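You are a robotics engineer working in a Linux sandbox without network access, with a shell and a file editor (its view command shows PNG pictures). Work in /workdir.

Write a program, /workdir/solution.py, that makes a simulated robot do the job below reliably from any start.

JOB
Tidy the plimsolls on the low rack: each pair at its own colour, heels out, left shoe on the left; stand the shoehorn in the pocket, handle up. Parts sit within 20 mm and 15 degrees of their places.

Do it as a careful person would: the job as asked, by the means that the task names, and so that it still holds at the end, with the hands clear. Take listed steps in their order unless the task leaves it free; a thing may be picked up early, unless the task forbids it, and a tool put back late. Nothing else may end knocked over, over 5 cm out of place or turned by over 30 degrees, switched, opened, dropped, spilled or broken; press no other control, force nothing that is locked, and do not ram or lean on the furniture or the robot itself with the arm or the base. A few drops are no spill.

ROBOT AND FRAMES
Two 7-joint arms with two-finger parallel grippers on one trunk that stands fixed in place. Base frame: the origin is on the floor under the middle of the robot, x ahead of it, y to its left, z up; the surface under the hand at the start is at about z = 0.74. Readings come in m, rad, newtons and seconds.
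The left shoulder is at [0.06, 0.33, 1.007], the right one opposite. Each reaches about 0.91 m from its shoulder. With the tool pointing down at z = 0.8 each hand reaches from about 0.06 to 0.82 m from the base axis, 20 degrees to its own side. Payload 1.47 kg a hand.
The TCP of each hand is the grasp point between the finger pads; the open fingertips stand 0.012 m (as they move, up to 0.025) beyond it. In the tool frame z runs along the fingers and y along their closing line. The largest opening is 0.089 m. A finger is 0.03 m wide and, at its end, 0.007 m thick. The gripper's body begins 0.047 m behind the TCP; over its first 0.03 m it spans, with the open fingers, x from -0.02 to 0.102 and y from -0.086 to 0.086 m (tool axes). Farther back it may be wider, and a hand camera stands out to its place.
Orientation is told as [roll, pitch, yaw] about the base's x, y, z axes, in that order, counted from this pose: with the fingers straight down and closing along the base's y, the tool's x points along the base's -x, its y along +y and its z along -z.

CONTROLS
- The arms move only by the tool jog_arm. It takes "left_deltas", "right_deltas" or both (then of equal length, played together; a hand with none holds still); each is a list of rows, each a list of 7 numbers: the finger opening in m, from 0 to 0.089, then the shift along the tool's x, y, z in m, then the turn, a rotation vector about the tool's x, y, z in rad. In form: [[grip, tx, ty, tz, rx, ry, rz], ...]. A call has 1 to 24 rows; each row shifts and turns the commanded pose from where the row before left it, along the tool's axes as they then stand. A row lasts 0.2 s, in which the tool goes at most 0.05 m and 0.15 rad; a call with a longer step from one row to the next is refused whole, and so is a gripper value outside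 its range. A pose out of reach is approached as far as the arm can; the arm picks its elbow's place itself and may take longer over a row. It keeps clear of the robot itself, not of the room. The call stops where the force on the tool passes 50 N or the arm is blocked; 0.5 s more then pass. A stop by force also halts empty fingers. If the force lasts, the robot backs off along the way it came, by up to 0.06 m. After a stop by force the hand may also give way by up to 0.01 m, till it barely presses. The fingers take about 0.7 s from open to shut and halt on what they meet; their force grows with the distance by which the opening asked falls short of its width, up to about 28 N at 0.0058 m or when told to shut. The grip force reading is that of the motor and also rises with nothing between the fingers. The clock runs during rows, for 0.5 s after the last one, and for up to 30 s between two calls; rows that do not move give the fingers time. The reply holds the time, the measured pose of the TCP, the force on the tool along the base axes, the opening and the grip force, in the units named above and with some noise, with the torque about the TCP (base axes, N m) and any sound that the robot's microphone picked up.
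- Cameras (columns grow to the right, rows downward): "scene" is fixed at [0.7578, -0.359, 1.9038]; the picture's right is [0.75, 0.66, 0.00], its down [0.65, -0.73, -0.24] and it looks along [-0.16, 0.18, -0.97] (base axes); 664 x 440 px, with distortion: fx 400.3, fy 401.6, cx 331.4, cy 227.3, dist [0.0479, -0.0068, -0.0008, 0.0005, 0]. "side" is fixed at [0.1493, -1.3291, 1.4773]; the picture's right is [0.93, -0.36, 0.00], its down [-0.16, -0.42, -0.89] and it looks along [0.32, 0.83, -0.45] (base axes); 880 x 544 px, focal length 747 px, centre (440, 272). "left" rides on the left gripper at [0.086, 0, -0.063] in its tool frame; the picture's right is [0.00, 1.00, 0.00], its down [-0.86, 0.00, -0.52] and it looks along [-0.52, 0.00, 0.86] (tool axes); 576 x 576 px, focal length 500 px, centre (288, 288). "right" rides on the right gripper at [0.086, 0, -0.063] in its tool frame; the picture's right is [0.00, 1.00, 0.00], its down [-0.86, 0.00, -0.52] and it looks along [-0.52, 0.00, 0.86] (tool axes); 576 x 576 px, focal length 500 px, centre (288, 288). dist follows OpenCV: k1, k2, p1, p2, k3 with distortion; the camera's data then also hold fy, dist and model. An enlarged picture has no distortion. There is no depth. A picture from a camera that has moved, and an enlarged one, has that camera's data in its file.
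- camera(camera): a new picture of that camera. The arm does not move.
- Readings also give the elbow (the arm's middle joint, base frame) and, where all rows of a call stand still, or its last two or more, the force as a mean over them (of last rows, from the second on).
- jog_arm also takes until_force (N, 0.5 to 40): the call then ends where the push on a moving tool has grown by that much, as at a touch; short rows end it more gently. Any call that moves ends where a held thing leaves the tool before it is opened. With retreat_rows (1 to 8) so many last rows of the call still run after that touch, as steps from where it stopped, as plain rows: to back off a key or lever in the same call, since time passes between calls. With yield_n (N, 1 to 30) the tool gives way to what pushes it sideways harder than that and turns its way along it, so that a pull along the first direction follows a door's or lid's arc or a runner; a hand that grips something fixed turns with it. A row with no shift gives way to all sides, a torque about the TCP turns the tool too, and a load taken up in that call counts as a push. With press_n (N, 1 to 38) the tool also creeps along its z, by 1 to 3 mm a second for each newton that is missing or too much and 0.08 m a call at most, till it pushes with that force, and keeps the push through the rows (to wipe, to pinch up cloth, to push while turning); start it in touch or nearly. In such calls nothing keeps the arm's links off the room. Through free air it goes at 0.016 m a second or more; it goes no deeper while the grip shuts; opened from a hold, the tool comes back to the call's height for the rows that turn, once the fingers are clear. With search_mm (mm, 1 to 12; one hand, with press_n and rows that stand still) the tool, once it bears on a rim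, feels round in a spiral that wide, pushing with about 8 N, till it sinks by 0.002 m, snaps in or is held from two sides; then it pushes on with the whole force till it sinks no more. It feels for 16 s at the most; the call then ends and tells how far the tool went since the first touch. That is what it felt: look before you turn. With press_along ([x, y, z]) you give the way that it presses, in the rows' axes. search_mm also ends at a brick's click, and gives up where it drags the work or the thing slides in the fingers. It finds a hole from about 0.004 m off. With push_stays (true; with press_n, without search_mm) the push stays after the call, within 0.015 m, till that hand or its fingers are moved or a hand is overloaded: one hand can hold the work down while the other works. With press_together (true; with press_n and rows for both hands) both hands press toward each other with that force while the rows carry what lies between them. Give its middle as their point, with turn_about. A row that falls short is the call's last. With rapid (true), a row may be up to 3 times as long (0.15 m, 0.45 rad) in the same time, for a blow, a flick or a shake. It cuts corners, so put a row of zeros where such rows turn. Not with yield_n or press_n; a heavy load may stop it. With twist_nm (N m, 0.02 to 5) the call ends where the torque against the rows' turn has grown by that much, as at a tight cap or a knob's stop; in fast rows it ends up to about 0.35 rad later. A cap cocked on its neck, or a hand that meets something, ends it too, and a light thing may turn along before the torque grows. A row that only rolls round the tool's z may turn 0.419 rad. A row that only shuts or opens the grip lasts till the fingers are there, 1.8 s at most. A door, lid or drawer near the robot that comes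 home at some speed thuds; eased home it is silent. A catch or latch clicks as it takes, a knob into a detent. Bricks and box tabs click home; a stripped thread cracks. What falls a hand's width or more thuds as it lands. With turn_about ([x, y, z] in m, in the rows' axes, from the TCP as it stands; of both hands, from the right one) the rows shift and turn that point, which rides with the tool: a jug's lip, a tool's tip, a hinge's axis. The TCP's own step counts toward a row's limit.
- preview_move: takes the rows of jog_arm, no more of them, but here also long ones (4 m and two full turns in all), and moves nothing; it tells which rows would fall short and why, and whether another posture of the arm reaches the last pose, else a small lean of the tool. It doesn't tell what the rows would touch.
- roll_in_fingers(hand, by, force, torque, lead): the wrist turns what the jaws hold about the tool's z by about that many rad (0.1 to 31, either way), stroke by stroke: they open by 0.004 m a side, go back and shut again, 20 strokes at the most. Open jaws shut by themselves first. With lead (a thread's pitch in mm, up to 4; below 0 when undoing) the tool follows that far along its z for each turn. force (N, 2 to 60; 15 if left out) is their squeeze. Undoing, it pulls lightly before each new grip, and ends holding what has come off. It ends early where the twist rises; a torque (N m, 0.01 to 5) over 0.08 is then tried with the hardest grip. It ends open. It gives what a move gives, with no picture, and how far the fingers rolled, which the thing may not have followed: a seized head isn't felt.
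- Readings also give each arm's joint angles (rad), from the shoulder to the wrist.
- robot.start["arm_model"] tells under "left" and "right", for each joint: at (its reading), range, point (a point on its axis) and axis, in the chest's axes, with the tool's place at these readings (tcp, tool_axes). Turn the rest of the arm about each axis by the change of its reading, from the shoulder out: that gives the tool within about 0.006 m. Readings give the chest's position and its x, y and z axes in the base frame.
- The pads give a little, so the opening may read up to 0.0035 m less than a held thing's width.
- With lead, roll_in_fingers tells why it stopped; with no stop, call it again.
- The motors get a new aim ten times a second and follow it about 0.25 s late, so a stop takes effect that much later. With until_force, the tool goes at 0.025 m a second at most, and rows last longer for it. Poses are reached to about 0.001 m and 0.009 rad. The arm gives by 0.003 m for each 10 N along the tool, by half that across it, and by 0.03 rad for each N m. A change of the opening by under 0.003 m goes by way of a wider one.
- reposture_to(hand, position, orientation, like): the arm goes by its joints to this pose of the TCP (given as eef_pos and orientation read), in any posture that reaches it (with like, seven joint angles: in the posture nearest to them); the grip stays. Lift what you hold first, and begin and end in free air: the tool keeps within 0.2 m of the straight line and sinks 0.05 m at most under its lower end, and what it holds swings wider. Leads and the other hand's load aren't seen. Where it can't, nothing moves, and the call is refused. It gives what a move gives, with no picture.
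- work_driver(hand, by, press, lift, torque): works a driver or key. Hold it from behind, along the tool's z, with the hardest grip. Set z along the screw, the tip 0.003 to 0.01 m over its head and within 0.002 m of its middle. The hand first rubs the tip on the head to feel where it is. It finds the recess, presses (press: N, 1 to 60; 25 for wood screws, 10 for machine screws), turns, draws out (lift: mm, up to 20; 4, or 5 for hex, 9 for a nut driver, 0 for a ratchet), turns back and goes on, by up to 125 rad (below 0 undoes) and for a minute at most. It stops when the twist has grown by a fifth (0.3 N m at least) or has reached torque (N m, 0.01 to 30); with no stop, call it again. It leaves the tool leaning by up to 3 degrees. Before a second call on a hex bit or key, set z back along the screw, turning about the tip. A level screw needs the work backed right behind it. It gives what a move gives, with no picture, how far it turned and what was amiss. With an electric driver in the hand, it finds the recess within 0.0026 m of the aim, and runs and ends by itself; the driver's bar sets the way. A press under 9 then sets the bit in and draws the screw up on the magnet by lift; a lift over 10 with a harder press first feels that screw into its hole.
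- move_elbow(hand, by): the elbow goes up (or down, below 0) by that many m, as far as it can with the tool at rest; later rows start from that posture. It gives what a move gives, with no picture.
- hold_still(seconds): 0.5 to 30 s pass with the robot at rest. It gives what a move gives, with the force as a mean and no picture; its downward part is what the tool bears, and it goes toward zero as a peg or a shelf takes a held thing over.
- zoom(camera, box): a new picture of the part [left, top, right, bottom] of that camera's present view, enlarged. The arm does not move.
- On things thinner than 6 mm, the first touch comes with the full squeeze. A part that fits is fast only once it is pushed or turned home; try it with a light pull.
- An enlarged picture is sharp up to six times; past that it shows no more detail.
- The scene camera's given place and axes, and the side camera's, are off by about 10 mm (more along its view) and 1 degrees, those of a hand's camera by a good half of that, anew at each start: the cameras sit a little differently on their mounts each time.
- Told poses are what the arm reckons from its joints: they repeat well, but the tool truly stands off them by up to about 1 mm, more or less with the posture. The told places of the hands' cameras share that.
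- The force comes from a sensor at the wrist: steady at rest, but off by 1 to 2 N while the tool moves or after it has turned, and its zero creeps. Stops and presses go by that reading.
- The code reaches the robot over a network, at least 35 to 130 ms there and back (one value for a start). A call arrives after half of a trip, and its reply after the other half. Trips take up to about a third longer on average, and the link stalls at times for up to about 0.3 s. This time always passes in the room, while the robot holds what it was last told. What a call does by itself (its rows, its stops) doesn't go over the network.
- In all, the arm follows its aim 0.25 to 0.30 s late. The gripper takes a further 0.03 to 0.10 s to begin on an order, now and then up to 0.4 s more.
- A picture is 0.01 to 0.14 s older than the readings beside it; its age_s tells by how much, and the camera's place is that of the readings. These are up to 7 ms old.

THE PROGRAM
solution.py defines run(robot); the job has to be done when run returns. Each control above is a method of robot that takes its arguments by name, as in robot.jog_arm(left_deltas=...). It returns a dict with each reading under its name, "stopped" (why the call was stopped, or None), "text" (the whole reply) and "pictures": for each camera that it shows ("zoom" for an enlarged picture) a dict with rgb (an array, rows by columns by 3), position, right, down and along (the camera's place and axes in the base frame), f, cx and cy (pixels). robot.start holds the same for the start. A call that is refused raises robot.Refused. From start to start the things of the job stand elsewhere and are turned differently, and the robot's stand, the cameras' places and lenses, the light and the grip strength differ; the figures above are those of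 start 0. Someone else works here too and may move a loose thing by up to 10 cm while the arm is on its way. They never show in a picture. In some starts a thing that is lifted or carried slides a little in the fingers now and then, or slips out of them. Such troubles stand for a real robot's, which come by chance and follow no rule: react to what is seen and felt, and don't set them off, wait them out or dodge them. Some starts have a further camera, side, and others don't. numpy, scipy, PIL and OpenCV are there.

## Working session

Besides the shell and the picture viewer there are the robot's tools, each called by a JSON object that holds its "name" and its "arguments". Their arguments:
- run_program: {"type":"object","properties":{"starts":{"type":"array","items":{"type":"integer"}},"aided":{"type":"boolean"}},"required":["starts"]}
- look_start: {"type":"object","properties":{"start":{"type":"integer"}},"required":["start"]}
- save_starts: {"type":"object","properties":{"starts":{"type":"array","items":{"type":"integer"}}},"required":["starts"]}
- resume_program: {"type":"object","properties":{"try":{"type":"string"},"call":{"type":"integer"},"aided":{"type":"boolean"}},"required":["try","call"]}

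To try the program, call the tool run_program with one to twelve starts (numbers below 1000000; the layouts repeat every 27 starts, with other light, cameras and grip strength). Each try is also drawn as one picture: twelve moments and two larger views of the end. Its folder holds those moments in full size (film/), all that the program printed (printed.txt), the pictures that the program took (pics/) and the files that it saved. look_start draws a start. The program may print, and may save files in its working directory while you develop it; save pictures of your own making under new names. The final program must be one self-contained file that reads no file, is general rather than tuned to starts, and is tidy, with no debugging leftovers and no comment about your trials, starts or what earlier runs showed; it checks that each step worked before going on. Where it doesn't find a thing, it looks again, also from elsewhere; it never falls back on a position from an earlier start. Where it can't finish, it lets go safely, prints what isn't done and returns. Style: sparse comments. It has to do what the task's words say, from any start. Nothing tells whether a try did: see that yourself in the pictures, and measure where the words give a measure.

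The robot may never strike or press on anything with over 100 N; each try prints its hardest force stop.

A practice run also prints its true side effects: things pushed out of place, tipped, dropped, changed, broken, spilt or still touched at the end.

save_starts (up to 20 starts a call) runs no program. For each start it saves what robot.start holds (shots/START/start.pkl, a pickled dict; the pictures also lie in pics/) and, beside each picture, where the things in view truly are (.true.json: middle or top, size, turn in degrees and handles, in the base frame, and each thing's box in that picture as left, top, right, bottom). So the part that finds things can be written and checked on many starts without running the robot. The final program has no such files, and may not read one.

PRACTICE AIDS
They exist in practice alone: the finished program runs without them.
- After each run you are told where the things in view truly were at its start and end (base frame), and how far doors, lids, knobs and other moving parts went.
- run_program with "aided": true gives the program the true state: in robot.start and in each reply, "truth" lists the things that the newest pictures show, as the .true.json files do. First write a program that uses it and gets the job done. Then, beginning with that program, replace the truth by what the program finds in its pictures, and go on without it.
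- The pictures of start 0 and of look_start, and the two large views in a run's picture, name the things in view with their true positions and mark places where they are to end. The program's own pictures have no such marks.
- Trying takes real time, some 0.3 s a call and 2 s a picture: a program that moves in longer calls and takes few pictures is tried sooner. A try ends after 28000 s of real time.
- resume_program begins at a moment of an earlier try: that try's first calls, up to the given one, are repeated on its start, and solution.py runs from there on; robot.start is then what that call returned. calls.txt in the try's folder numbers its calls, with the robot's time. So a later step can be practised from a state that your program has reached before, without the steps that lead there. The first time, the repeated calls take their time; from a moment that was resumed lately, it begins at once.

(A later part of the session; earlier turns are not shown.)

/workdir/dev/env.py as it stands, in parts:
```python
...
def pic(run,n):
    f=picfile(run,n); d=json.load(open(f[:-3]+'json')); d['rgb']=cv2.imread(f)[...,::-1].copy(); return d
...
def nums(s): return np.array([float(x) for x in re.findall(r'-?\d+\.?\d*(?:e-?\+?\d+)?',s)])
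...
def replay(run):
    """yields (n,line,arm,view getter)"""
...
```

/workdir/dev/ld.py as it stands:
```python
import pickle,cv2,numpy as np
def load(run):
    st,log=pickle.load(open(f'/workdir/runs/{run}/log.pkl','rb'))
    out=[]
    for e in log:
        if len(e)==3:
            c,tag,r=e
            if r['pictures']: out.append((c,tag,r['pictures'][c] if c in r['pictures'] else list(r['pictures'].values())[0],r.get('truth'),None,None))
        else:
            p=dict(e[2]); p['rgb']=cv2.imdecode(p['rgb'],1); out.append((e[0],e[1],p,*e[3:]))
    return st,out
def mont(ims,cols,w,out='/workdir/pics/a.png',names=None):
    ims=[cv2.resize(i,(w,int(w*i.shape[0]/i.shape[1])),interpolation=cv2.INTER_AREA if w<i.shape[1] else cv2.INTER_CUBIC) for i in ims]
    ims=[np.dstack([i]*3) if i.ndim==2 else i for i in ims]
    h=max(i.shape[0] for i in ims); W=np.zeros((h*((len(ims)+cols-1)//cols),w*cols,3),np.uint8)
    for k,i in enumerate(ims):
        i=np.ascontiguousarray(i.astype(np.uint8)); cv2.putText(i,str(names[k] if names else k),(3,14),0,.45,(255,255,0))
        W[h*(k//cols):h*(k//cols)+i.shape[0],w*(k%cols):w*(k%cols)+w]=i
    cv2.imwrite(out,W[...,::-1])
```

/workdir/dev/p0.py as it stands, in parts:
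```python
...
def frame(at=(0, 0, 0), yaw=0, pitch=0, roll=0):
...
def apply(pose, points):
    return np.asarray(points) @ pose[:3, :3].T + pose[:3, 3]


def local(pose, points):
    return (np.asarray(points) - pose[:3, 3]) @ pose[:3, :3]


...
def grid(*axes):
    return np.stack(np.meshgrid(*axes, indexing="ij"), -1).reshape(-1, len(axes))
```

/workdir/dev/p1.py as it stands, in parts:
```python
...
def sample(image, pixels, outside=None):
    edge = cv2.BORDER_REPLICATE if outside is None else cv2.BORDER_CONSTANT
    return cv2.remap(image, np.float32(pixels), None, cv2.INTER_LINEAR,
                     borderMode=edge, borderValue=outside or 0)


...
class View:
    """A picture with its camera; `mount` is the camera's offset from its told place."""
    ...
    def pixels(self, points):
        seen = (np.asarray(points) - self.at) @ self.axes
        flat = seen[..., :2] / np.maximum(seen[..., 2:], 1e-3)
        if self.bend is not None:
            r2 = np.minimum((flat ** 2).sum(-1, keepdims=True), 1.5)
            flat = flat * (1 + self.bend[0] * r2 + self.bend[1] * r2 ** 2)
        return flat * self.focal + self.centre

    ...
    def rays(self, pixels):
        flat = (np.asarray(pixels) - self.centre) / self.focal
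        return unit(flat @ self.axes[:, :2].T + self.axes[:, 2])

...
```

```bash
cd /workdir/dev; cat env.py; cat p2.py
```

```text
import sys,time,json; sys.path.insert(0,'/workdir/dev')
from ld import *
exec(''.join(open(f'/workdir/dev/p{i}.py').read() for i in range(7)))
np.set_printoptions(precision=4,suppress=True,linewidth=200)
def true_rack(tr):
    rk=[t for t in tr if 'low' in t['name']][0]; sh=[t for t in tr if t['name'].endswith('plimsoll')]
    d=np.subtract(sh[4]['centre'],sh[6]['centre']); return frame([*rk['centre'][:2],.74],heading(d)-90.15)@frame([-.007,.0115,0])
def draw(v,thing,pose):
    im=v.rgb.copy(); P=apply(pose,thing.points); n=thing.normals@pose[:3,:3].T; f=(unit(v.at-P)*n).sum(1)
    for (x,y),ff,p in zip(v.pixels(P),f,thing.paint):
        if ff>-.05: cv2.circle(im,(int(round(x)),int(round(y))),1,dict(white=(255,0,0),dark=(0,255,255),gum=(255,255,0),mixed=(0,0,0)).get(p,(255,255,255)),-1)
    return im
import glob,os
def picfile(run,n):
    calls=[int(l.split()[0]) for l in open(f'/workdir/runs/{run}/calls.txt') if l.split()[3] in('camera','zoom')]
    fs=sorted((f for f in glob.glob(f'/workdir/runs/{run}/pics/*.png') if not os.path.basename(f).startswith('000')),key=lambda f:int(os.path.basename(f).split('_')[0]))
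    assert len(fs)==len(calls),(len(fs),len(calls))
    return fs[max(i for i,c in enumerate(calls) if c<=n)]
def pic(run,n):
    f=picfile(run,n); d=json.load(open(f[:-3]+'json')); d['rgb']=cv2.imread(f)[...,::-1].copy(); return d
import re
def nums(s): return np.array([float(x) for x in re.findall(r'-?\d+\.?\d*(?:e-?\+?\d+)?',s)])
class FakeArm(Arm):
    def __init__(s): pass
def replay(run):
    """yields (n,line,arm,view getter)"""
    arm=FakeArm(); mounts=None
    for l in open(f'/workdir/runs/{run}/trace.txt'):
        m=re.match(r' *\d+ #(\d+) (.*)',l)
        if not m: continue
        n,l=int(m[1]),m[2]
        if l.startswith('SURVEY'): mounts=dict(zip('lr',nums(l[l.index('[array'):l.index('lost')]).reshape(2,6)/1000))
        m=re.match(r' +(jog_|repo) (.) \d+ (\[.*?\]) (\[.*?\]) j .* w (\S+)',l)
        if m: arm=FakeArm(); arm.stance=np.r_[nums(m[3]),nums(m[4])]; arm.width=float(m[5]); arm.mount=mounts[m[2]] if mounts else np.zeros(6)
        yield n,l,arm,(lambda n=n,arm=arm:View(pic(run,n),arm.mount))
# ---------------------------------------------------------------- shoes and shoehorn

SHOE_LINES = np.array([  # a right shoe in mm: x, middle, half width, top of the sole, top
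    [-87, -84, -78, -68, -55, -25, 0, 25, 42, 58, 72, 82, 88],
    [1, 1, 1, 1, 0, -1, -1, 0, 1.5, 2.5, 3.5, 3.5, 4],
    [6, 14, 21, 26, 27, 26, 28.5, 32, 32, 28.5, 22, 13, 3],
    [16, 16, 16, 16, 16, 16, 15, 13, 12, 12, 13, 14, 14],
    [18, 32, 58, 60, 61, 61, 60, 47, 39, 35, 30, 23, 16]])
HORN_LINES = np.array([  # from the blade's tip to the ring in mm: x, half width, half thickness
    [-87.5, -87, -85, -80, -70, -39, 4, 12, 22, 60, 68, 76, 84, 87.5],
    [2, 7, 12, 15.5, 17, 17.5, 8, 7, 8.5, 10, 8.5, 11.5, 8, 2],
    [0.5, 2, 2.5, 3, 3, 3, 4, 6, 8, 9, 6, 3, 3, 0.5]])
LABELS = {  # middle, rightward and downward side of the label on a shoe
    "L": np.array([[54, -1.8, 35.3], [-0.6, -19.1, 0.8], [-20.2, 1.9, 2.9]]) / 1000,
    "R": np.array([[54, 2.0, 35.4], [-0.2, -20.3, 0.2], [-20.3, -1.8, 3.5]]) / 1000,
}


def swung(slide):
    """A shift along the tool's x and z, and a swing about the pinch."""
    return frame([slide[0], 0, slide[1] + 0.012], pitch=slide[2]) @ frame([0, 0, -0.012])


class Thing:
    """A loose thing: rings of surface points, the tint of each, and where it was last seen."""

    def __init__(self, name, colour, rings, paint):
        self.name, self.colour = name, colour
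        round_ring = np.roll(rings, -1, 1) - np.roll(rings, 1, 1)
        self.normals = unit(np.cross(round_ring, np.gradient(rings, axis=0))).reshape(-1, 3)
        self.points = rings.reshape(-1, 3) / 1000
        self.paint = paint.ravel()
        self.middle = (self.points.min(0) + self.points.max(0)) / 2
        self.pose = None
        self.grip = None  # its pose in the tool's frame while it is held
        self.lost, self.flat = True, False
        self.fell = False  # it came to rest without being set down
        self.hemmed = False  # neighbours are being taken away for it
        self.misses = 0
        self.placings = 0

    def cloud(self):
        return apply(self.pose, self.points)

    def centre(self):
        return apply(self.pose, self.middle)

    def found(self, pose, flat):
        self.pose, self.flat, self.lost = pose, flat, False

    def rolled(self, pose, roll):
        """That pose rolled about the thing's length, with its lowest point as low as before."""
        turned = pose @ frame(self.middle, roll=roll) @ frame(-self.middle)
        return frame(UP * (apply(pose, self.points)[:, 2].min() - apply(turned, self.points)[:, 2].min())) @ turned


class Shoe(Thing):
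    def __init__(self, colour, side):
        self.side = side
        x = np.r_[-87, -84:-77:2, -73:83:5, 85, 88][:, None]
        middle, half, sole, top = (np.interp(x, SHOE_LINES[0], line) for line in SHOE_LINES[1:])
        across = np.array([0.17, 0.5, 0.82, 0.98, 1, 1, 0.92, 0.91, 0.88, 0.82, 0.72, 0.57, 0.37, 0.13])
        rise = np.array([-1, -1, -1, -0.8, -0.5, -0.2, 0.08, 0.25, 0.42, 0.58, 0.73, 0.86, 0.95, 1])
        across, rise = np.r_[across, -across[::-1]], np.r_[rise, rise[::-1]]
        y = half * across
        z = sole + rise * np.where(rise > 0, top - sole, sole)
        z = np.minimum(z, np.interp(x, [-76, -55, -30, -25], [58, 47, 51, 61]))
        x = x + 0 * y
        paint = np.select(
            [rise + 0 * x == -1, rise + 0 * x < 0,
             (x > -71) & (x < -29) & (abs(y) < 12),
             (x > 44) & (x < 64) & (abs(y) < 10),
             (x > -8) & (x < 36) & (abs(y) < 14) | (x > -8) & (x < 18) & (z > 24) | (x < -74) & (abs(y) < 7)],
            ["gum", "white", "dark", "mixed", "mixed"], colour)
        y = y + (middle if side == "R" else -middle)
        super().__init__(f"{colour} {side} plimsoll", colour, np.stack([x, y, z], -1), paint)

    def lying(self, spot):
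        return spot

    def matched(self, pose):
        self.found(pose, flat=False)

    def releases(self, spot):
        """Costs and poses of letting go at that spot; from a small roll it rights itself."""
        for roll in [0] if self.flat else [0, 40, -40, 62, -62]:
            yield 3 * abs(roll), self.rolled(spot @ frame([0, -0.0004 * roll, 0]), roll)
        for roll in [] if self.flat else [110, -110, 135, -135]:
            yield 1000 + 3 * abs(roll), self.rolled(spot, roll)

    def pose_from(self, view, letter, level):
        """Its pose if it stands flat at that level, and how badly the label's shape fits that."""
        middle, right, down = LABELS[self.side]
        at = view.on_plane(letter.at, UP * (level + middle[2]))
        ends = letter.at + np.array([letter.span.T, -letter.span.T]) / 2
        normal = UP
        for _ in range(3):
            sides = np.subtract(*view.on_plane(ends, at, normal))
            turn = (sides[:, :2] @ [1, 1j] / (np.array([right, down])[:, :2] @ [1, 1j])) @ [1, 2]
            pose = frame(at, np.angle(turn, deg=True))
            normal = pose[:3, :3] @ unit(np.cross(down, right))
        return pose @ frame(-middle), norm(sides @ pose[:3, :3] - [right, down]).max() / norm(down)

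    def slide(self, view, hand, width):
        """How it has slid between the pads, by its label, which narrows as the shoe is squeezed."""
        middle, right, down = LABELS[self.side]
        sides = np.array([right * width / 0.0505, down])

        def errors(slide, letter):
            ends = view.pixels(apply(hand @ swung(slide) @ self.grip, middle + np.array([sides, -sides]) / 2))
            return np.r_[(ends.mean((0, 1)) - letter.at) / [25, 3],
                         (np.diag(ends[0] - ends[1]) - np.diag(letter.span)) / norm(letter.span.T) / 0.04,
                         slide / [0.008, 0.008, 60]]

        fits = [least_squares(errors, [0, 0, swing], x_scale=[0.001, 0.001, 1], args=[letter])
                for letter in view.letters if letter.side == self.side and letter.paper == "white"
                for swing in (0, 40, -40)]
        best = min(fits, key=lambda fit: fit.cost, default=None)
        return best.x if best and best.cost < 12 else np.zeros(3)


class Horn(Thing):
    def __init__(self):
        x = np.r_[-87.5, -87, -85, -80:85:5, 85, 87.5][:, None]
        half, thick = (np.interp(x, HORN_LINES[0], line) for line in HORN_LINES[1:])
        angle = np.radians(np.arange(0, 360, 20))
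        angle = np.arctan2(np.sqrt(thick) * np.sin(angle), np.sqrt(half) * np.cos(angle))
        rings = np.stack([x + 0 * angle, half * np.cos(angle), thick * np.sin(angle)], -1)
        super().__init__("shoehorn", "glossy purple", rings, np.full(angle.shape, "glossy purple"))
        self.widths = None

    def measure(self, view):
        """Note its outline as it lies on the table between the fingers."""
        self.widths = HORN_LINES[0] / 1000, HORN_LINES[1] / 500
        edges = blade_edges(view, view.maps["red"] < 100)
        if edges is not None:
            along, widths = blade_widths(view, edges, self.pose)
            plausible = abs(widths - np.interp(along, *self.widths)) < 0.008
            if plausible.mean() > 0.8:
                self.widths = along[plausible], widths[plausible]

    def regauge(self, view, hand):
        """Correct its grip where the outline shows that it has slid between the pads."""
        edges = blade_edges(view, view.maps["purple"] > 127)
        if edges is None:
            return False

        def slid(s):
            return self.grip @ frame([0.055 + s[0], 0, s[1]], pitch=s[2]) @ frame([-0.055, 0, 0])

        def errors(s):
            along, widths = blade_widths(view, edges, hand @ slid(s))
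            return np.r_[widths * (1 + s[3]) - np.interp(along, *self.widths), [s[1] / 20, s[3] / 500] * 20]

        fit = min((least_squares(errors, [0, 0, pitch, 0], x_scale=[0.001, 0.001, 1, 0.01],
                                 loss="soft_l1", f_scale=0.0003) for pitch in (0, -20, 20)), key=lambda f: f.cost)
        if np.median(abs(fit.fun)) > 0.001:
            return False
        if norm(apply(slid(fit.x), self.points[0]) - apply(self.grip, self.points[0])) > 0.0055:
            self.grip = slid(fit.x)
        return True

    def lying(self, spot):
        return spot @ frame([0, 0, 0.007], pitch=-2)

    def matched(self, pose):
        flat = pose[2, 3] < TABLE + 0.014 and abs(tilt(pose[:, 0]) - 88) < 8 and abs(pose[2, 2]) > 0.5
        self.found(self.lying(frame([*pose[:2, 3], TABLE], heading(pose[:, 0]))) if flat else pose, flat)

    def releases(self, spot):
        for roll in [0] if self.flat else [0, 180, 55, -55, 125, -125]:
            yield 150 * bool(roll % 180), self.rolled(spot, roll)


def blade_edges(view, mask):
    """Left and right edge of the shoehorn between the fingers, in each row of the picture above them."""
    mask = mask[:345]
    middle = 200 + int(np.convolve(mask[150:, 200:376].sum(0), np.hanning(60), "same").argmax())
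    left, right = np.argmin(mask[:, middle::-1], 1), np.argmin(mask[:, middle:], 1)
    rows = np.flatnonzero(np.minimum(left, right) > 10)
    if len(rows) < 60:
        return None
    rough = np.stack([np.c_[middle - left[rows], rows], np.c_[middle + right[rows], rows]])
    offsets = np.arange(-3, 4)
    steps = norm(np.diff([np.float32(sample(view.rgb, rough + [d, 0])) for d in offsets], axis=0)) ** 2 + 0.1
    return rough + np.tensordot(offsets[1:] - 0.5, steps / steps.sum(0), 1)[..., None] * [1, 0]


def blade_widths(view, edges, pose):
    """Places along a shoehorn in that pose, and how wide it seems at each."""
    left, right = local(pose, view.on_plane(edges, pose[:3, 3], pose[:3, 2]))
    return (left + right)[:, 0] / 2, abs(left - right)[:, 1]


def ring_twist(views, pose):
    """How far a standing shoehorn is turned about its length from that pose, by the outline of its ring."""
    angles = np.radians(np.arange(-115, 116, 10))
    spokes = np.c_[np.cos(angles), np.sin(angles), 0 * angles]
    maps = [cv2.GaussianBlur(np.float32(view.maps["glossy purple"]), (0, 0), 2) for view in views]

    def errors(x):
        ring = pose @ frame(x[:3], roll=x[3])
        core, outward = apply(ring, 0.009 * spokes), spokes @ ring[:3, :3].T
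        shades = []
        for view, purple in zip(views, maps):
            aside = unit(np.cross(np.cross(ring[:3, 2], outward), core - view.at))
            outline = core + x[4] * aside * np.sign((aside * outward).sum(1, keepdims=True))
            shades.append(map_coordinates(purple, view.pixels(outline).T[::-1], order=1))
        return np.concatenate(shades) - 127

    return least_squares(errors, [0.0768, 0, 0, 0, 0.0025], x_scale=[0.001, 0.001, 0.001, 5, 0.001]).x[3]


class Matcher:
    """Finds the pose in which a thing best explains some views.

    `decoys` are point clouds of other things of the same colour; they count as unknown.
    `part` picks the points of the thing that are not hidden.
    """

    def __init__(self, thing, views, decoys=(), part=slice(None)):
        self.thing, self.views = thing, views
        paints, layer = np.unique(thing.paint, return_inverse=True)
        self.surface = np.float32(thing.points - thing.middle)[part], np.float32(thing.normals)[part], layer[part]
        self.atlases, self.traces = [], []
        for view in views:
            maps = dict(view.maps)
            maps["gum"] = np.uint8(0.9 * cv2.add(maps["orange"], maps["yellow"]) * self.dull(view))
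            cap = np.full_like(maps["gum"], 255)
            for cloud in decoys:
                if view.shows(cloud).any():
                    cv2.fillConvexPoly(cap, cv2.convexHull(np.int32(view.pixels(cloud).clip(-3000, 3000))), 90)
            maps[thing.colour] = np.minimum(maps[thing.colour], cap)
            maps["mixed"] = cv2.add(maps[thing.colour], maps["white"])
            self.atlases.append(np.vstack([np.pad(maps[p], 2, constant_values=90) for p in paints]))
            trace = np.max([maps[p] for p in paints if p in (thing.colour, "gum")], 0)
            self.traces.append(cv2.GaussianBlur(trace, (0, 0), 7))

    @staticmethod
    def dull(view):
        light = view.rgb.max(2)
        return light < 0.85 * np.percentile(light, 80)

    def likeness(self, turns, centres, every=1, rim=0.0025):
        points, normals, layer = (values[::every] for values in self.surface)
        total = 0
        for view, atlas in zip(self.views, self.atlases):
            eye = np.einsum("nij,ni->nj", turns, view.at - centres)
            facing = (eye @ normals.T - (points * normals).sum(1)) / norm(eye)[:, None]
            axes, origin = np.float32(view.axes.T @ turns), np.float32((centres - view.at) @ view.axes)
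            height, width = view.rgb.shape[:2]

            def shade(offset):
                x, y, z = (axes @ (points + offset * normals).T + origin[..., None]).transpose(1, 0, 2)
                scale = np.float32(view.focal[0]) / np.maximum(z, 0.01)
                columns = np.clip(x * scale + float(view.centre[0]) + 2, 0, width + 3)
                rows = np.clip(y * scale + float(view.centre[1]) + 2, 0, height + 3)
                return cv2.remap(atlas, columns, rows + np.float32(layer * (height + 4)), cv2.INTER_LINEAR) / 255

            front = np.clip(3 * facing, 0, 1)
            edge = np.clip(1 - abs(facing) / 0.4, 0, 1)
            total += 0.7 * (front * shade(0)).sum(1) / (front.sum(1) + 1)
            total += 0.3 * (edge * (shade(-rim) - shade(rim))).sum(1) / (edge.sum(1) + 1)
        sunk = TABLE - 0.004 - (turns[:, 2] @ points.T).min(1) - centres[:, 2]
        return total / len(self.views) - 10 * np.maximum(sunk, 0)

    def scores(self, poses, rim=0.0025):
        poses = np.array(poses)
        return self.likeness(poses[:, :3, :3], poses[:, :3] @ np.r_[self.thing.middle, 1], rim=rim)

    def climb(self, turns, centres, stages):
        for keep, children, spread, every in stages:
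            best = np.argsort(-self.likeness(turns, centres, every))[:keep]
            turns, centres = turns[best], centres[best]
            for _ in range(4):
                steps = RNG.normal(size=(len(turns), children, 6)) * spread
                steps[:, 0] = 0
                twist = Rotation.from_rotvec(steps[..., 3:].reshape(-1, 3) * [35, 15, 15]).as_matrix()
                turns = np.repeat(turns, children, 0) @ twist
                centres = (centres[:, None] + steps[..., :3]).reshape(-1, 3)
                scores = self.likeness(turns, centres, every, 0.001 + spread / 2).reshape(-1, children)
                best = scores.argmax(1) + children * np.arange(len(scores))
                turns, centres = turns[best], centres[best]
        best = scores.max(1).argmax()
        pose = frame(centres[best])
        pose[:3, :3] = turns[best]
        return pose @ frame(-self.thing.middle), scores.max()

    def refine(self, pose):
        return self.climb(np.repeat(pose[None, :3, :3], 3, 0), np.tile(apply(pose, self.thing.middle), (3, 1)),
                          [(3, 50, 0.004, 1), (2, 60, 0.002, 1), (1, 100, 0.001, 1), (1, 100, 0.0004, 1)])

    def search(self, near):
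        reach = np.arange(-0.25, 0.25, 0.01)
        spots = grid(near[0] + reach, near[1] + reach, TABLE + np.arange(0.008, 0.18, 0.012))
        trace = np.mean([sample(t, v.pixels(spots).reshape(len(reach), -1, 2), 50).ravel()
                         for v, t in zip(self.views, self.traces)], 0)
        odds = (trace + 1) ** 8
        centres = RNG.choice(spots, 5000, p=odds / odds.sum())
        angles = RNG.uniform(-180, 180, (5000, 3)) * [1, 0.5, 1]
        angles[:, 1:] *= RNG.uniform(0.1, 1, (5000, 2))
        turns = Rotation.from_euler("ZYX", angles, degrees=True).as_matrix()
        pose, _ = self.climb(turns, centres, [(200, 8, 0.012, 9), (60, 16, 0.008, 5), (16, 30, 0.004, 3),
                                              (6, 40, 0.002, 1)])
        return max((self.refine(self.thing.rolled(pose, roll)) for roll in (0, 90)), key=lambda fit: fit[1])
```

```bash
cd /workdir/dev; cat ld.py | head -30; cat > q1.py <<'E'
from env import *
run='027_start14980'
mont([pic(run,n)['rgb'] for n in (202,205,208)],3) if 0 else None
im=np.hstack([pic(run,n)['rgb'] for n in (202,205,208)]); cv2.imwrite('/workdir/pics/a.png',im[...,::-1])
E
python3 q1.py
```

```text
import pickle,cv2,numpy as np
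def load(run):
    st,log=pickle.load(open(f'/workdir/runs/{run}/log.pkl','rb'))
    out=[]
    for e in log:
        if len(e)==3:
            c,tag,r=e
            if r['pictures']: out.append((c,tag,r['pictures'][c] if c in r['pictures'] else list(r['pictures'].values())[0],r.get('truth'),None,None))
        else:
            p=dict(e[2]); p['rgb']=cv2.imdecode(p['rgb'],1); out.append((e[0],e[1],p,*e[3:]))
    return st,out
def mont(ims,cols,w,out='/workdir/pics/a.png',names=None):
    ims=[cv2.resize(i,(w,int(w*i.shape[0]/i.shape[1])),interpolation=cv2.INTER_AREA if w<i.shape[1] else cv2.INTER_CUBIC) for i in ims]
    ims=[np.dstack([i]*3) if i.ndim==2 else i for i in ims]
    h=max(i.shape[0] for i in ims); W=np.zeros((h*((len(ims)+cols-1)//cols),w*cols,3),np.uint8)
    for k,i in enumerate(ims):
        i=np.ascontiguousarray(i.astype(np.uint8)); cv2.putText(i,str(names[k] if names else k),(3,14),0,.45,(255,255,0))
        W[h*(k//cols):h*(k//cols)+i.shape[0],w*(k%cols):w*(k%cols)+w]=i
    cv2.imwrite(out,W[...,::-1])
```

View /workdir/pics/a.png

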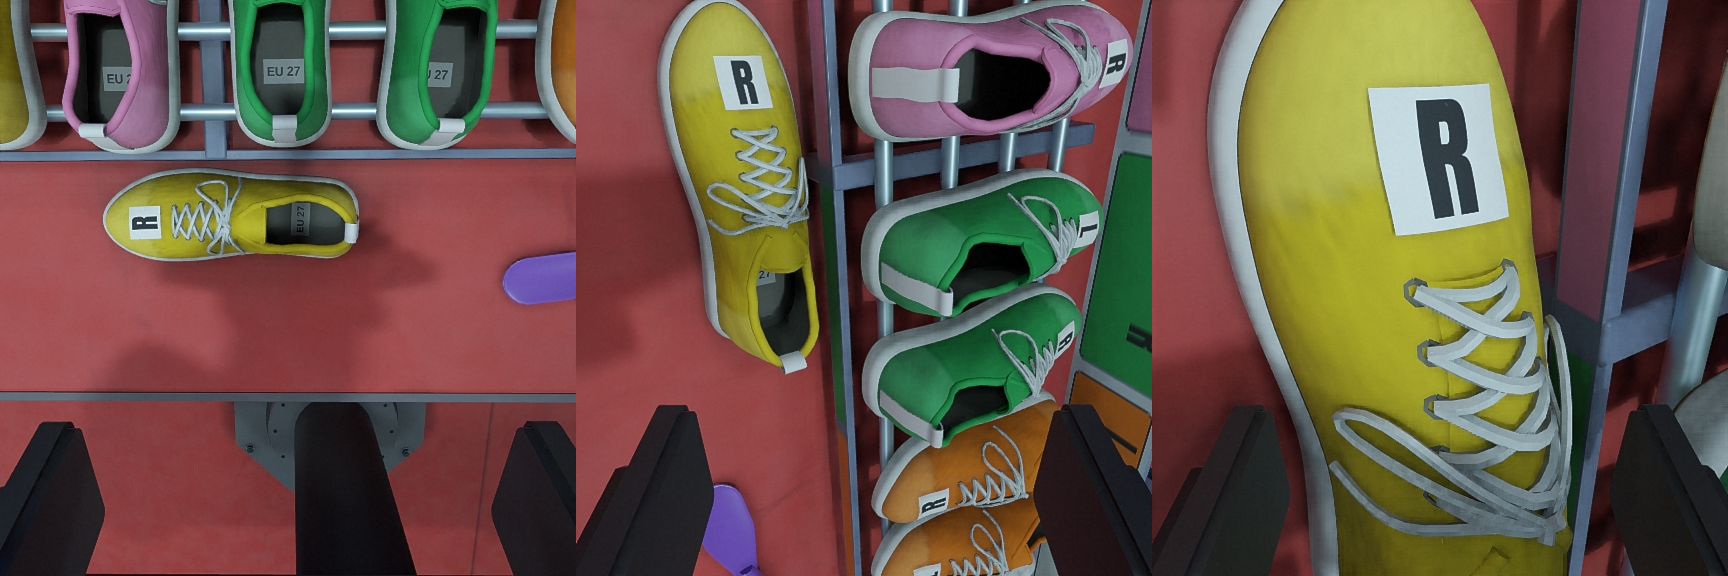

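```bash
cd /workdir/dev; grep SURVEY ../runs/027_start14980/trace.txt | cut -c1-250; cat > q2.py <<'E'
from env import *
run='027_start14980'
V={}
for n,l,arm,g in replay(run):
    if l.startswith('SURVEY'):
        a=nums(l[:l.index("['")]); rack=frame(a[:3],a[3])
    if n in(199,201,204,207) and 'jog' in l: V[n]=View(pic(run,n+1),arm.mount)
print(rack)
# rectified strips at various heights: profile across x
rows=[]
for n,v in V.items():
    print(n,local(rack,v.at))
def prof(n,px):
    v=V[n]; d=v.rays(np.array(px,float)); o=local(rack,v.at); d=d@rack[:3,:3]
    return o,d
for n,v in V.items():
    xs=np.arange(-.13,-.06,.0002); ys=np.arange(-.04,.06,.0004)
    ims=[]
    for z in (0,.02,.03,.045):
        im=sample(v.rgb,v.pixels(apply(rack,grid(xs,ys,[z]))).reshape(len(xs),-1,2),0).copy()
        for x in np.arange(-.12,-.06,.01):
            r=int((x+.13)/.0002); cv2.line(im,(0,r),(20,r),(255,255,0)); cv2.putText(im,"%d"%round(x*1000),(22,r+4),0,.4,(255,255,0))
        ims.append(im)
    rows+=ims
mont(rows,8,220)
E
python3 q2.py
```

```text
   58 #35 SURVEY [0.675 0.142 0.74 ] y0 t0 ['yellow', 'blue', 'pink', 'green', 'orange', 'white'] [array([-2.3, -4.3, -0.8,  0.4,  0.9,  0.3]), array([ 4.3,  5.8,  5.5, -1.2, -1.4,  4. ])] lost []
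[[ 1.     0.     0.     0.675]
 [ 0.     1.     0.     0.142]
 [-0.     0.     1.     0.74 ]
 [ 0.     0.     0.     1.   ]]
199 [-0.1781  0.0397  0.359 ]
201 [-0.0868 -0.0482  0.3587]
204 [-0.2052  0.0638  0.2637]
207 [-0.1738  0.0631  0.1033]
```

View /workdir/pics/a.png

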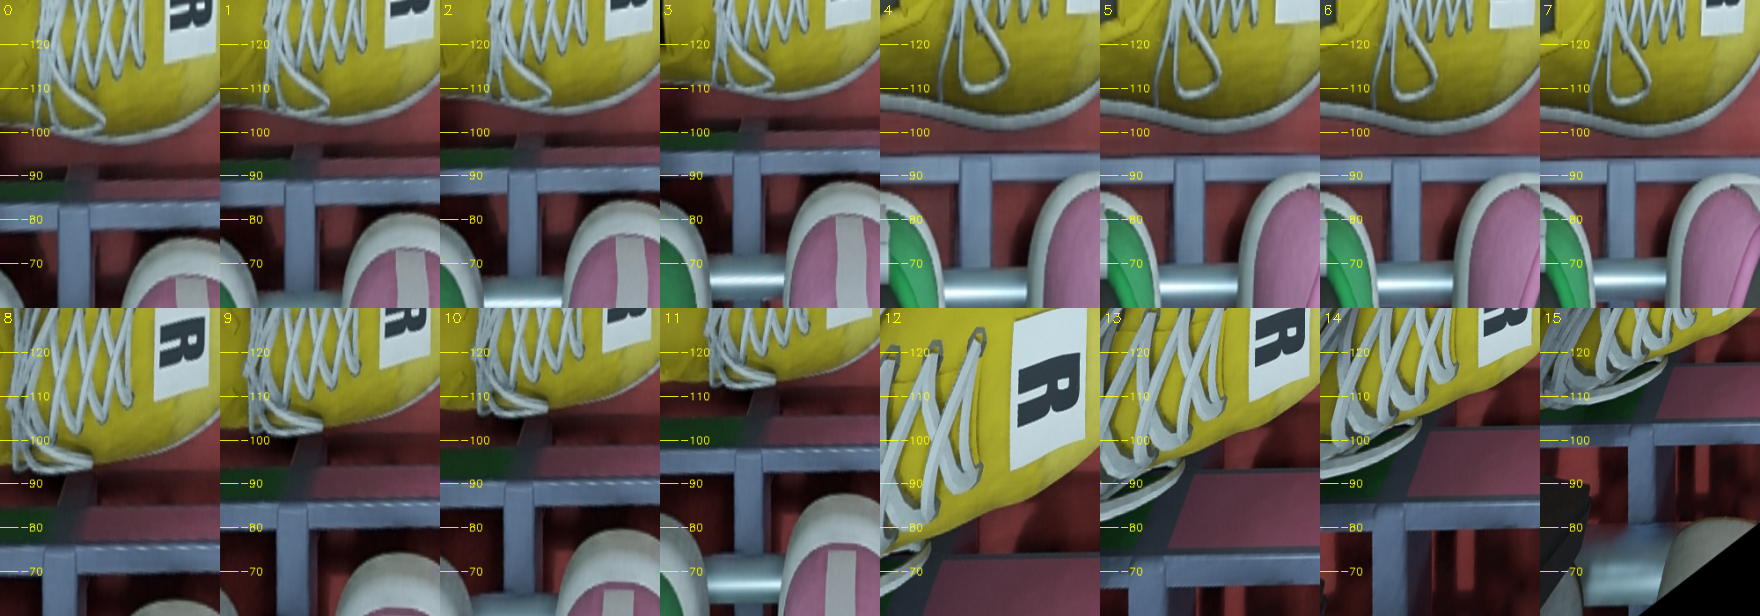

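```bash
cd /workdir; cat > solution.py <<'E'
import numpy as np
def run(robot):
    for w in (0.070,0.064,0.058,0.052,0.046,0.040,0.034,0.028,0.0):
        r=robot.jog_arm(left_deltas=[[w,0,0,0,0,0,0]]*2)
        print(w,r["left_width"],r["left_eef_pos"],r["left_force"],r["left_wrist_torque"],r["stopped"])
        robot.camera(camera="left")
E
```

```text
(no output)
```

{"name": "resume_program", "arguments": {"try": "027_start14980", "call": 208}}

```text
start 14980: the program ran to its end; ended at 388 s after 18 calls; force stops 0; side effects: plimsoll yellow r is still touched; picture: runs/028_start14980/film.png
truly, at the start (base frame, m): low plimsoll rack middle [0.681, 0.129, 0.806], turned -90.0 degrees; yellow plimsoll middle [0.675, 0.266, 0.819], turned 2.0 degrees; yellow plimsoll middle [0.676, -0.25, 0.819], turned 179.0 degrees; blue plimsoll middle [0.668, 0.36, 0.819], turned 180.0 degrees; blue plimsoll middle [0.671, 0.438, 0.819], turned 178.0 degrees; pink plimsoll middle [0.667, 0.612, 0.819], turned -177.0 degrees; pink plimsoll middle [0.675, 0.016, 0.819], turned -1.0 degrees; green plimsoll middle [0.676, -0.328, 0.819], turned -177.0 degrees; green plimsoll middle [0.674, 0.532, 0.819], turned 2.0 degrees; orange plimsoll middle [0.674, -0.156, 0.819], turned -180.0 degrees; orange plimsoll middle [0.676, -0.078, 0.819], turned 178.0 degrees; white plimsoll middle [0.674, 0.096, 0.818], turned 179.0 degrees; white plimsoll middle [0.676, 0.188, 0.819], turned -2.0 degrees; shoehorn middle [0.506, -0.148, 0.747], turned -82.0 degrees
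truly, at the end (base frame, m): low plimsoll rack middle [0.681, 0.129, 0.806], turned -90.0 degrees; yellow plimsoll middle [0.675, 0.266, 0.819], turned 2.0 degrees; yellow plimsoll middle [0.553, 0.135, 0.775], turned 88.0 degrees; blue plimsoll middle [0.668, 0.36, 0.819], turned 180.0 degrees; blue plimsoll middle [0.671, 0.438, 0.819], turned 178.0 degrees; pink plimsoll middle [0.667, 0.612, 0.819], turned -177.0 degrees; pink plimsoll middle [0.673, 0.187, 0.819], turned -1.0 degrees; green plimsoll middle [0.677, 0.097, 0.819], turned 1.0 degrees; green plimsoll middle [0.675, 0.016, 0.819], turned -2.0 degrees; orange plimsoll middle [0.674, -0.156, 0.819], turned -180.0 degrees; orange plimsoll middle [0.676, -0.078, 0.819], turned 178.0 degrees; white plimsoll middle [0.679, -0.249, 0.818], turned 1.0 degrees; white plimsoll middle [0.674, -0.331, 0.819], turned -1.0 degrees; shoehorn middle [0.506, -0.148, 0.747], turned -82.0 degrees
0.07 0.0699 [0.5356, 0.1197, 0.7833] [-0.9, -0.5, 0.1] [-0.04, 0.03, -0.01] None
0.064 0.064 [0.5354, 0.1199, 0.7837] [-1.2, -0.4, 1.3] [-0.01, 0.06, -0.01] None
0.058 0.0588 [0.5354, 0.1198, 0.7834] [-1.4, -0.8, 0.6] [-0.06, 0.07, 0.0] None
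0.052 0.0529 [0.5369, 0.1196, 0.7863] [-0.6, -0.5, 5.2] [-0.13, 0.12, 0.0] None
0.046 0.0474 [0.5367, 0.1194, 0.7867] [-0.1, -0.8, 5.3] [-0.09, 0.12, 0.07] None
0.04 0.0411 [0.5364, 0.1192, 0.7871] [-2.0, 0.1, 6.5] [-0.1, 0.08, 0.03] None
0.034 0.0366 [0.5364, 0.119, 0.787] [-3.5, 1.0, 8.2] [-0.09, 0.1, 0.02] None
0.028 0.0333 [0.5363, 0.119, 0.7867] [-3.0, 0.3, 7.3] [-0.22, 0.11, 0.0] None
0.0 0.0314 [0.5356, 0.1191, 0.7863] [-4.4, 0.2, 6.0] [-0.14, 0.05, -0.04] None
```

```bash
cd /workdir; cat > solution.py <<'E'
import numpy as np
def run(robot):
    r=robot.jog_arm(left_deltas=[[float(w),0,0,0,0,0,0] for w in [*np.arange(0.0755-0.006,0.025,-0.006),0]])
    print(r["time"],r["left_width"],r["left_eef_pos"],r["left_force"],r["left_wrist_torque"],r["stopped"])
E
grep -n '' runs/027_start13460/trace.txt | awk '{split($3,a,"#"); if($2 ~ /^#/) split($2,a,"#"); n=a[2]+0; if((n>=66&&n<=92)||(n>=472&&n<=497)) print}' | cut -c1-215
```

```text
54:  124 #66   confirm yellow R plimsoll True true [0.408, 0.181, 0.774] y87.0 t0 d[-1. -1. -4.] mid 0.67 max 0.73@97
55:  124 #66   set yellow R plimsoll True  [0. 0. 0.] y-0 t0 87.0 t0 d[-1. -1. -4.]
56:  124 #66 MOVE white L plimsoll right [ -0.014   0.003   0.042 180.      0.      0.   ] cost 216 [-0.001 -0.043  0.045] y180 t0 -> [-0.002 -0.39   0.045] y0 t0 real 143
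57:  129 #68     jog_ r 12 [ 0.586 -0.025  0.943] [-3.  0.  0.] j [-0.1  0.7  0.9  1.4 -0.5  1.3 -2.3] w 0.0639 F [-0.2, 0.4, -0.2] 
58:  129 #69   confirm white L plimsoll True true [0.573, -0.023, 0.818] y177.0 t0 d[ 0.  3. -3.] mid 0.52 max 0.80@83
59:  130 #70     jog_ r 2 [ 0.588 -0.024  0.887] [-3.  0.  0.] j [-0.1  0.7  0.9  1.5 -0.6  1.2 -2.2] w 0.0639 F [-0.4, 0.4, -0.1] 
60:  134 #71     jog_ r 16 [ 0.587 -0.024  0.826] [-3.  0.  0.] j [-0.1  0.8  0.8  1.6 -0.6  1.1 -2.2] w 0.0639 F [0.2, 0.1, -0.3] 
61:  134 #72   confirm white L plimsoll True true [0.573, -0.023, 0.818] y177.0 t0 d[ 0.  3. -3.] label
62:  136 #73     jog_ r 1 [ 0.588 -0.024  0.83 ] [-3. -0. -0.] j [-0.1  0.8  0.8  1.6 -0.6  1.1 -2.2] w 0.032 F [-0.2, -1.7, 5.6] 
63:  138 #74     jog_ r 3 [ 0.588 -0.024  0.886] [-3. -0. -0.] j [-0.1  0.7  0.8  1.5 -0.6  1.2 -2.2] w 0.0313 F [-0.1, 0.0, -1.0] 
64:  143 #75     jog_ r 24 [ 0.547 -0.365  0.943] [178.   0.  -0.] j [-0.5  0.1  0.4  2.  -0.   1.  -0. ] w 0.0299 F [0.2, -0.1, -0.8] 
65:  144 #76     jog_ r 1 [ 0.547 -0.365  0.943] [178.  -0.  -0.] j [-0.5  0.1  0.4  2.  -0.   1.  -0. ] w 0.0299 F [0.1, -0.1, -0.7] 
66:  144 #77 !!   slide white L plimsoll [  2.3  -8.5 -12.7]
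67:  146 #78     jog_ r 3 [ 0.542 -0.364  0.884] [178.  13.   0.] j [-0.5  0.   0.4  2.3 -0.   0.5 -0. ] w 0.0297 F [0.2, 0.1, -0.6] 
68:  148 #79     jog_ r 14 [ 0.541 -0.365  0.846] [178.  13.   0.] j [-0.5  0.1  0.4  2.4 -0.1  0.4  0. ] w 0.0297 F [-0.1, 0.0, -1.0] stopped in row 10 (right hand): the force on the tool changed by as much as was 
69:  148 #79 !!   lower False 28
70:  150 #80     jog_ r 5 [ 0.542 -0.365  0.886] [177.  13.  -0.] j [-0.5  0.   0.4  2.3  0.   0.6 -0. ] w 0.0297 F [-0.1, -0.3, -1.1] 
71:  154 #81     jog_ r 15 [ 0.386 -0.406  1.008] [88. -0.  0.] j [-0.7 -0.5  0.4  2.4  0.2  1.3  1.2] w 0.0297 F [0.0, 0.1, -1.1] 
72:  154 #82 !!   slide white L plimsoll [  2.9 -11.2 -16.1]
73:  156 #83     jog_ r 7 [ 0.387 -0.404  0.835] [88. 16. -0.] j [-0.9 -0.3  0.8  2.7 -0.1  0.6  1.6] w 0.0297 F [0.1, 0.0, -1.2] 
74:  159 #84     jog_ r 14 [ 0.385 -0.404  0.804] [88. 16. -0.] j [-1.  -0.2  0.9  2.7 -0.3  0.5  1.8] w 0.0297 F [-0.1, 0.3, -0.9] stopped in row 8 (right hand): the force on the tool changed by as much as was aske
75:  159 #84 !!   lower False 34
76:  160 #85     jog_ r 1 [ 0.387 -0.404  0.803] [88. 16. -0.] j [-1.  -0.2  0.9  2.7 -0.3  0.5  1.8] w 0.0639 F [-0.1, 0.2, 0.2] 
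77:  161 #86     jog_ r 3 [ 0.387 -0.404  0.864] [88. 16. -0.] j [-0.8 -0.4  0.7  2.7 -0.   0.7  1.5] w 0.0639 F [-0.3, 0.1, 0.3] 
78:  161 #86 !!   set white L plimsoll True lost [ 0.001 -0.001  0.034] y0 t0 1 d[  -2.    1. -188.]
79:  161 #86 !!   set white L plimsoll False lost [-0.174 -0.06  -0.011] y-90 t0 1 d[  -2.    1. -188.]
80:  164 #87     jog_ r 8 [ 0.555 -0.467  1.013] [87. 15.  0.] j [-0.8  0.1  0.7  1.8 -0.4  1.2  1.6] w 0.0888 F [0.1, 0.1, 0.2] 
81:  167 #89     jog_ r 12 [ 0.574 -0.446  1.015] [178.  15.   0.] j [-0.9 -0.   0.6  2.   0.1  0.9 -0.2] w 0.0888 F [0.1, 0.1, 0.3] 
82:  167 #90 !! find green L plimsoll True flat [-0.002 -0.47   0.045] y-178 t0 80.0 t0 d[-1.  0. -4.]
83:  170 #91     jog_ r 12 [ 0.56  -0.293  1.015] [88. 15.  0.] j [-0.7  0.2  1.   1.8 -0.4  1.4  2. ] w 0.0888 F [0.0, 0.1, 0.2] 
491:  833 #472     jog_ r 2 [ 0.548 -0.277  0.944] [177.   8.  -0.] j [ 0.2  0.  -0.1  2.2 -0.   0.9  0.2] w 0.0644 F [0.2, 0.1, -0.2] 
492:  833 #473   confirm orange R plimsoll True true [0.563, -0.273, 0.819] y-4.0 t0 d[ 0. -0. -4.] label
493:  833 #473   set orange R plimsoll True  [0.    0.001 0.   ] y-1 t0 -4.0 t0 d[ 0. -0. -4.]
494:  833 #473 MOVE orange L plimsoll right [ -0.014   0.003   0.042 180.      8.      0.   ] cost 132 [-0.174 -0.449  0.   ] y92 t0 -> [-0.002 -0.218  0.045] y0 t0 real 1125
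495:  837 #475     jog_ r 13 [ 0.382 -0.433  0.945] [-90.   8.  -0.] j [ 0.2 -0.4 -0.5  2.5 -0.1  1.1 -1.8] w 0.0644 F [0.0, 0.3, -0.1] 
496:  837 #476   confirm orange L plimsoll True true [0.384, -0.419, 0.774] y89.0 t0 d[ 1. -0. -4.] label
497:  838 #477     jog_ r 4 [ 0.382 -0.434  0.842] [-90.   8.   0.] j [ 0.2 -0.2 -0.6  2.6 -0.   0.7 -1.9] w 0.0644 F [-0.4, 0.1, -0.2] 
498:  842 #478     jog_ r 16 [ 0.382 -0.435  0.782] [-90.   8.   0.] j [ 0.3 -0.  -0.7  2.7  0.2  0.5 -2.2] w 0.0644 F [0.0, 0.0, 0.1] 
499:  842 #479   confirm orange L plimsoll True true [0.384, -0.419, 0.774] y89.0 t0 d[ 0. -0. -4.] label
500:  844 #480     jog_ r 1 [ 0.382 -0.435  0.784] [-90.   8.  -0.] j [ 0.3 -0.  -0.7  2.7  0.2  0.6 -2.1] w 0.0315 F [-3.0, -1.4, 7.2] 
501:  846 #481     jog_ r 3 [ 0.381 -0.435  0.842] [-90.   8.   0.] j [ 0.2 -0.2 -0.6  2.6 -0.   0.7 -1.9] w 0.0304 F [0.0, 0.0, -1.1] 
502:  850 #482     jog_ r 16 [ 0.552 -0.192  0.945] [178.   8.  -0.] j [ 0.3  0.1  0.   2.1 -0.1  0.9  0.4] w 0.0304 F [0.2, -0.2, -1.3] 
503:  850 #483 !!   slide orange L plimsoll [  5.5 -14.  -18.8]
504:  852 #484     jog_ r 3 [ 0.55  -0.193  0.876] [178.  27.  -0.] j [ 0.3  0.1 -0.   2.4 -0.6  0.2  0.8] w 0.0304 F [0.0, -0.2, -1.1] 
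505:  854 #485     jog_ r 14 [ 0.549 -0.193  0.846] [178.  27.  -0.] j [ 0.3  0.1 -0.1  2.4 -0.7  0.2  1. ] w 0.0299 F [0.1, 0.1, -0.9] stopped in row 8 (right hand): the force on the tool changed by as much as was 
506:  854 #485 !!   lower False 36
507:  856 #486     jog_ r 5 [ 0.549 -0.193  0.887] [178.  27.  -0.] j [ 0.3  0.  -0.   2.4 -0.5  0.3  0.8] w 0.0304 F [-0.1, 0.0, -1.1] 
508:  861 #487     jog_ r 16 [ 0.385 -0.405  1.01 ] [87.  8. -0.] j [-0.  -0.5 -0.1  2.4 -0.2  1.2  1.6] w 0.0299 F [0.1, 0.1, -1.4] 
509:  861 #488 !!   slide orange L plimsoll [  3.8  -7.5 -10.6]
510:  864 #489     jog_ r 7 [ 0.386 -0.403  0.837] [87. 19.  0.] j [-0.1 -0.2  0.1  2.7 -0.5  0.7  1.9] w 0.0299 F [-0.2, 0.1, -1.4] 
511:  867 #490     jog_ r 14 [ 0.386 -0.404  0.793] [88. 19. -0.] j [-0.2 -0.1  0.1  2.7 -0.6  0.6  2.1] w 0.0299 F [-0.2, 0.1, -1.0] stopped in row 11 (right hand): the force on the tool changed by as much as was a
512:  867 #490 !!   lower False 20
513:  868 #491     jog_ r 1 [ 0.387 -0.404  0.794] [88. 19. -0.] j [-0.2 -0.1  0.1  2.7 -0.6  0.6  2.1] w 0.0637 F [0.1, -0.2, -0.1] 
514:  869 #492     jog_ r 3 [ 0.386 -0.404  0.854] [88. 19. -0.] j [-0.1 -0.3  0.1  2.7 -0.5  0.8  1.9] w 0.0637 F [-0.1, -0.2, -0.2] 
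515:  869 #492 !!   set orange L plimsoll True lost [ 0.001 -0.     0.02 ] y0 t0 3 d[  -0.   -0. -207.]
516:  869 #492 !!   set orange L plimsoll False lost [-0.173 -0.232 -0.025] y-90 t0 3 d[  -0.   -0. -207.]
517:  872 #493     jog_ r 12 [ 0.569 -0.123  1.015] [87. 15.  0.] j [ 0.2  0.4  0.4  1.4 -0.4  1.5  2.2] w 0.0883 F [0.1, -0.2, -0.1] 
518:  876 #495     jog_ r 12 [ 0.588 -0.102  1.015] [178.  15.  -0.] j [-0.   0.2  0.5  1.8 -0.3  1.   0.6] w 0.0883 F [0.0, -0.1, 0.0] 
519:  876 #496 !! find green R plimsoll True flat [-0.003 -0.126  0.045] y-3 t0 -4.0 t0 d[-0. -0. -4.]
520:  879 #497     jog_ r 12 [ 0.379 -0.44   1.016] [87. 15.  0.] j [-0.5 -0.5  0.2  2.4 -0.1  1.2  1.4] w 0.0883 F [0.0, -0.1, -0.4] 
```

{"name": "resume_program", "arguments": {"try": "027_start14980", "call": 208}}

```text
start 14980: the program ran to its end; ended at 381 s after 1 calls; force stops 0; side effects: plimsoll yellow r is still touched; picture: runs/029_start14980/film.png
truly, at the start (base frame, m): low plimsoll rack middle [0.681, 0.129, 0.806], turned -90.0 degrees; yellow plimsoll middle [0.675, 0.266, 0.819], turned 2.0 degrees; yellow plimsoll middle [0.676, -0.25, 0.819], turned 179.0 degrees; blue plimsoll middle [0.668, 0.36, 0.819], turned 180.0 degrees; blue plimsoll middle [0.671, 0.438, 0.819], turned 178.0 degrees; pink plimsoll middle [0.667, 0.612, 0.819], turned -177.0 degrees; pink plimsoll middle [0.675, 0.016, 0.819], turned -1.0 degrees; green plimsoll middle [0.676, -0.328, 0.819], turned -177.0 degrees; green plimsoll middle [0.674, 0.532, 0.819], turned 2.0 degrees; orange plimsoll middle [0.674, -0.156, 0.819], turned -180.0 degrees; orange plimsoll middle [0.676, -0.078, 0.819], turned 178.0 degrees; white plimsoll middle [0.674, 0.096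, 0.818], turned 179.0 degrees; white plimsoll middle [0.676, 0.188, 0.819], turned -2.0 degrees; shoehorn middle [0.506, -0.148, 0.747], turned -82.0 degrees
truly, at the end (base frame, m): low plimsoll rack middle [0.681, 0.129, 0.806], turned -90.0 degrees; yellow plimsoll middle [0.675, 0.266, 0.819], turned 2.0 degrees; yellow plimsoll middle [0.554, 0.135, 0.776], turned 88.0 degrees; blue plimsoll middle [0.668, 0.36, 0.819], turned 180.0 degrees; blue plimsoll middle [0.671, 0.438, 0.819], turned 178.0 degrees; pink plimsoll middle [0.667, 0.612, 0.819], turned -177.0 degrees; pink plimsoll middle [0.673, 0.187, 0.819], turned -1.0 degrees; green plimsoll middle [0.677, 0.097, 0.819], turned 1.0 degrees; green plimsoll middle [0.675, 0.016, 0.819], turned -2.0 degrees; orange plimsoll middle [0.674, -0.156, 0.819], turned -180.0 degrees; orange plimsoll middle [0.676, -0.078, 0.819], turned 178.0 degrees; white plimsoll middle [0.679, -0.249, 0.818], turned 1.0 degrees; white plimsoll middle [0.674, -0.331, 0.819], turned -1.0 degrees; shoehorn middle [0.506, -0.148, 0.747], turned -82.0 degrees
380.7 0.0307 [0.5352, 0.1185, 0.787] [-4.6, 1.1, 8.1] [-0.14, 0.04, -0.03] None
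```

```bash
cd /workdir/dev; grep -n 'slide' ../runs/027_start13460/trace.txt | cut -c1-100 | head -50; cat > q1.py <<'E'
from env import *
run='027_start13460'
ns=(72,77,82,479,483,488)
mont([pic(run,n)['rgb'] for n in ns],3,500,names=ns)
E
python3 q1.py
```

```text
47:  114 #60   slide yellow R plimsoll [0. 0. 0.]
66:  144 #77 !!   slide white L plimsoll [  2.3  -8.5 -12.7]
72:  154 #82 !!   slide white L plimsoll [  2.9 -11.2 -16.1]
108:  222 #120   slide white L plimsoll [ 1.1 -1.2 -2.6]
128:  253 #137 !!   slide green L plimsoll [ 4.7  7.3 26.1]
146:  278 #153   slide white R plimsoll [ 2.2 -1.7 -2.7]
166:  303 #170 !!   slide pink R plimsoll [  1.3  -0.1 -21.5]
185:  336 #187   slide green R plimsoll [ 0.7 -0.2 -4.3]
205:  362 #204 !!   slide yellow R plimsoll [ -0.5   0.4 -35. ]
225:  394 #222   slide yellow L plimsoll [-0.1 -0.  -1.4]
246:  428 #240 !!   slide pink L plimsoll [-5.4 -1.3 28.5]
252:  439 #245 !!   slide pink L plimsoll [-3.2 -3.3 22.6]
282:  486 #274   slide pink L plimsoll [0. 0. 0.]
288:  496 #279   slide pink L plimsoll [0. 0. 0.]
317:  547 #309   slide yellow L plimsoll [0.8 0.2 1.6]
338:  577 #327   slide pink L plimsoll [0. 0. 0.]
344:  588 #332   slide pink L plimsoll [0. 0. 0.]
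378:  653 #368   slide pink L plimsoll [-0.3 -1.4 -1.1]
398:  684 #385   slide blue L plimsoll [0. 0. 0.]
428:  738 #416 !!   slide blue R plimsoll [ 2.7  8.3 26.3]
446:  763 #432   slide blue L plimsoll [ 0.1  0.  -1.1]
466:  796 #450   slide orange L plimsoll [ 0.4 -1.9 -2.1]
485:  824 #467   slide orange R plimsoll [ 1.  -1.4 -2.3]
503:  850 #483 !!   slide orange L plimsoll [  5.5 -14.  -18.8]
509:  861 #488 !!   slide orange L plimsoll [  3.8  -7.5 -10.6]
548:  934 #529 !!   slide orange L plimsoll [-1.1  2.7 15.7]
```

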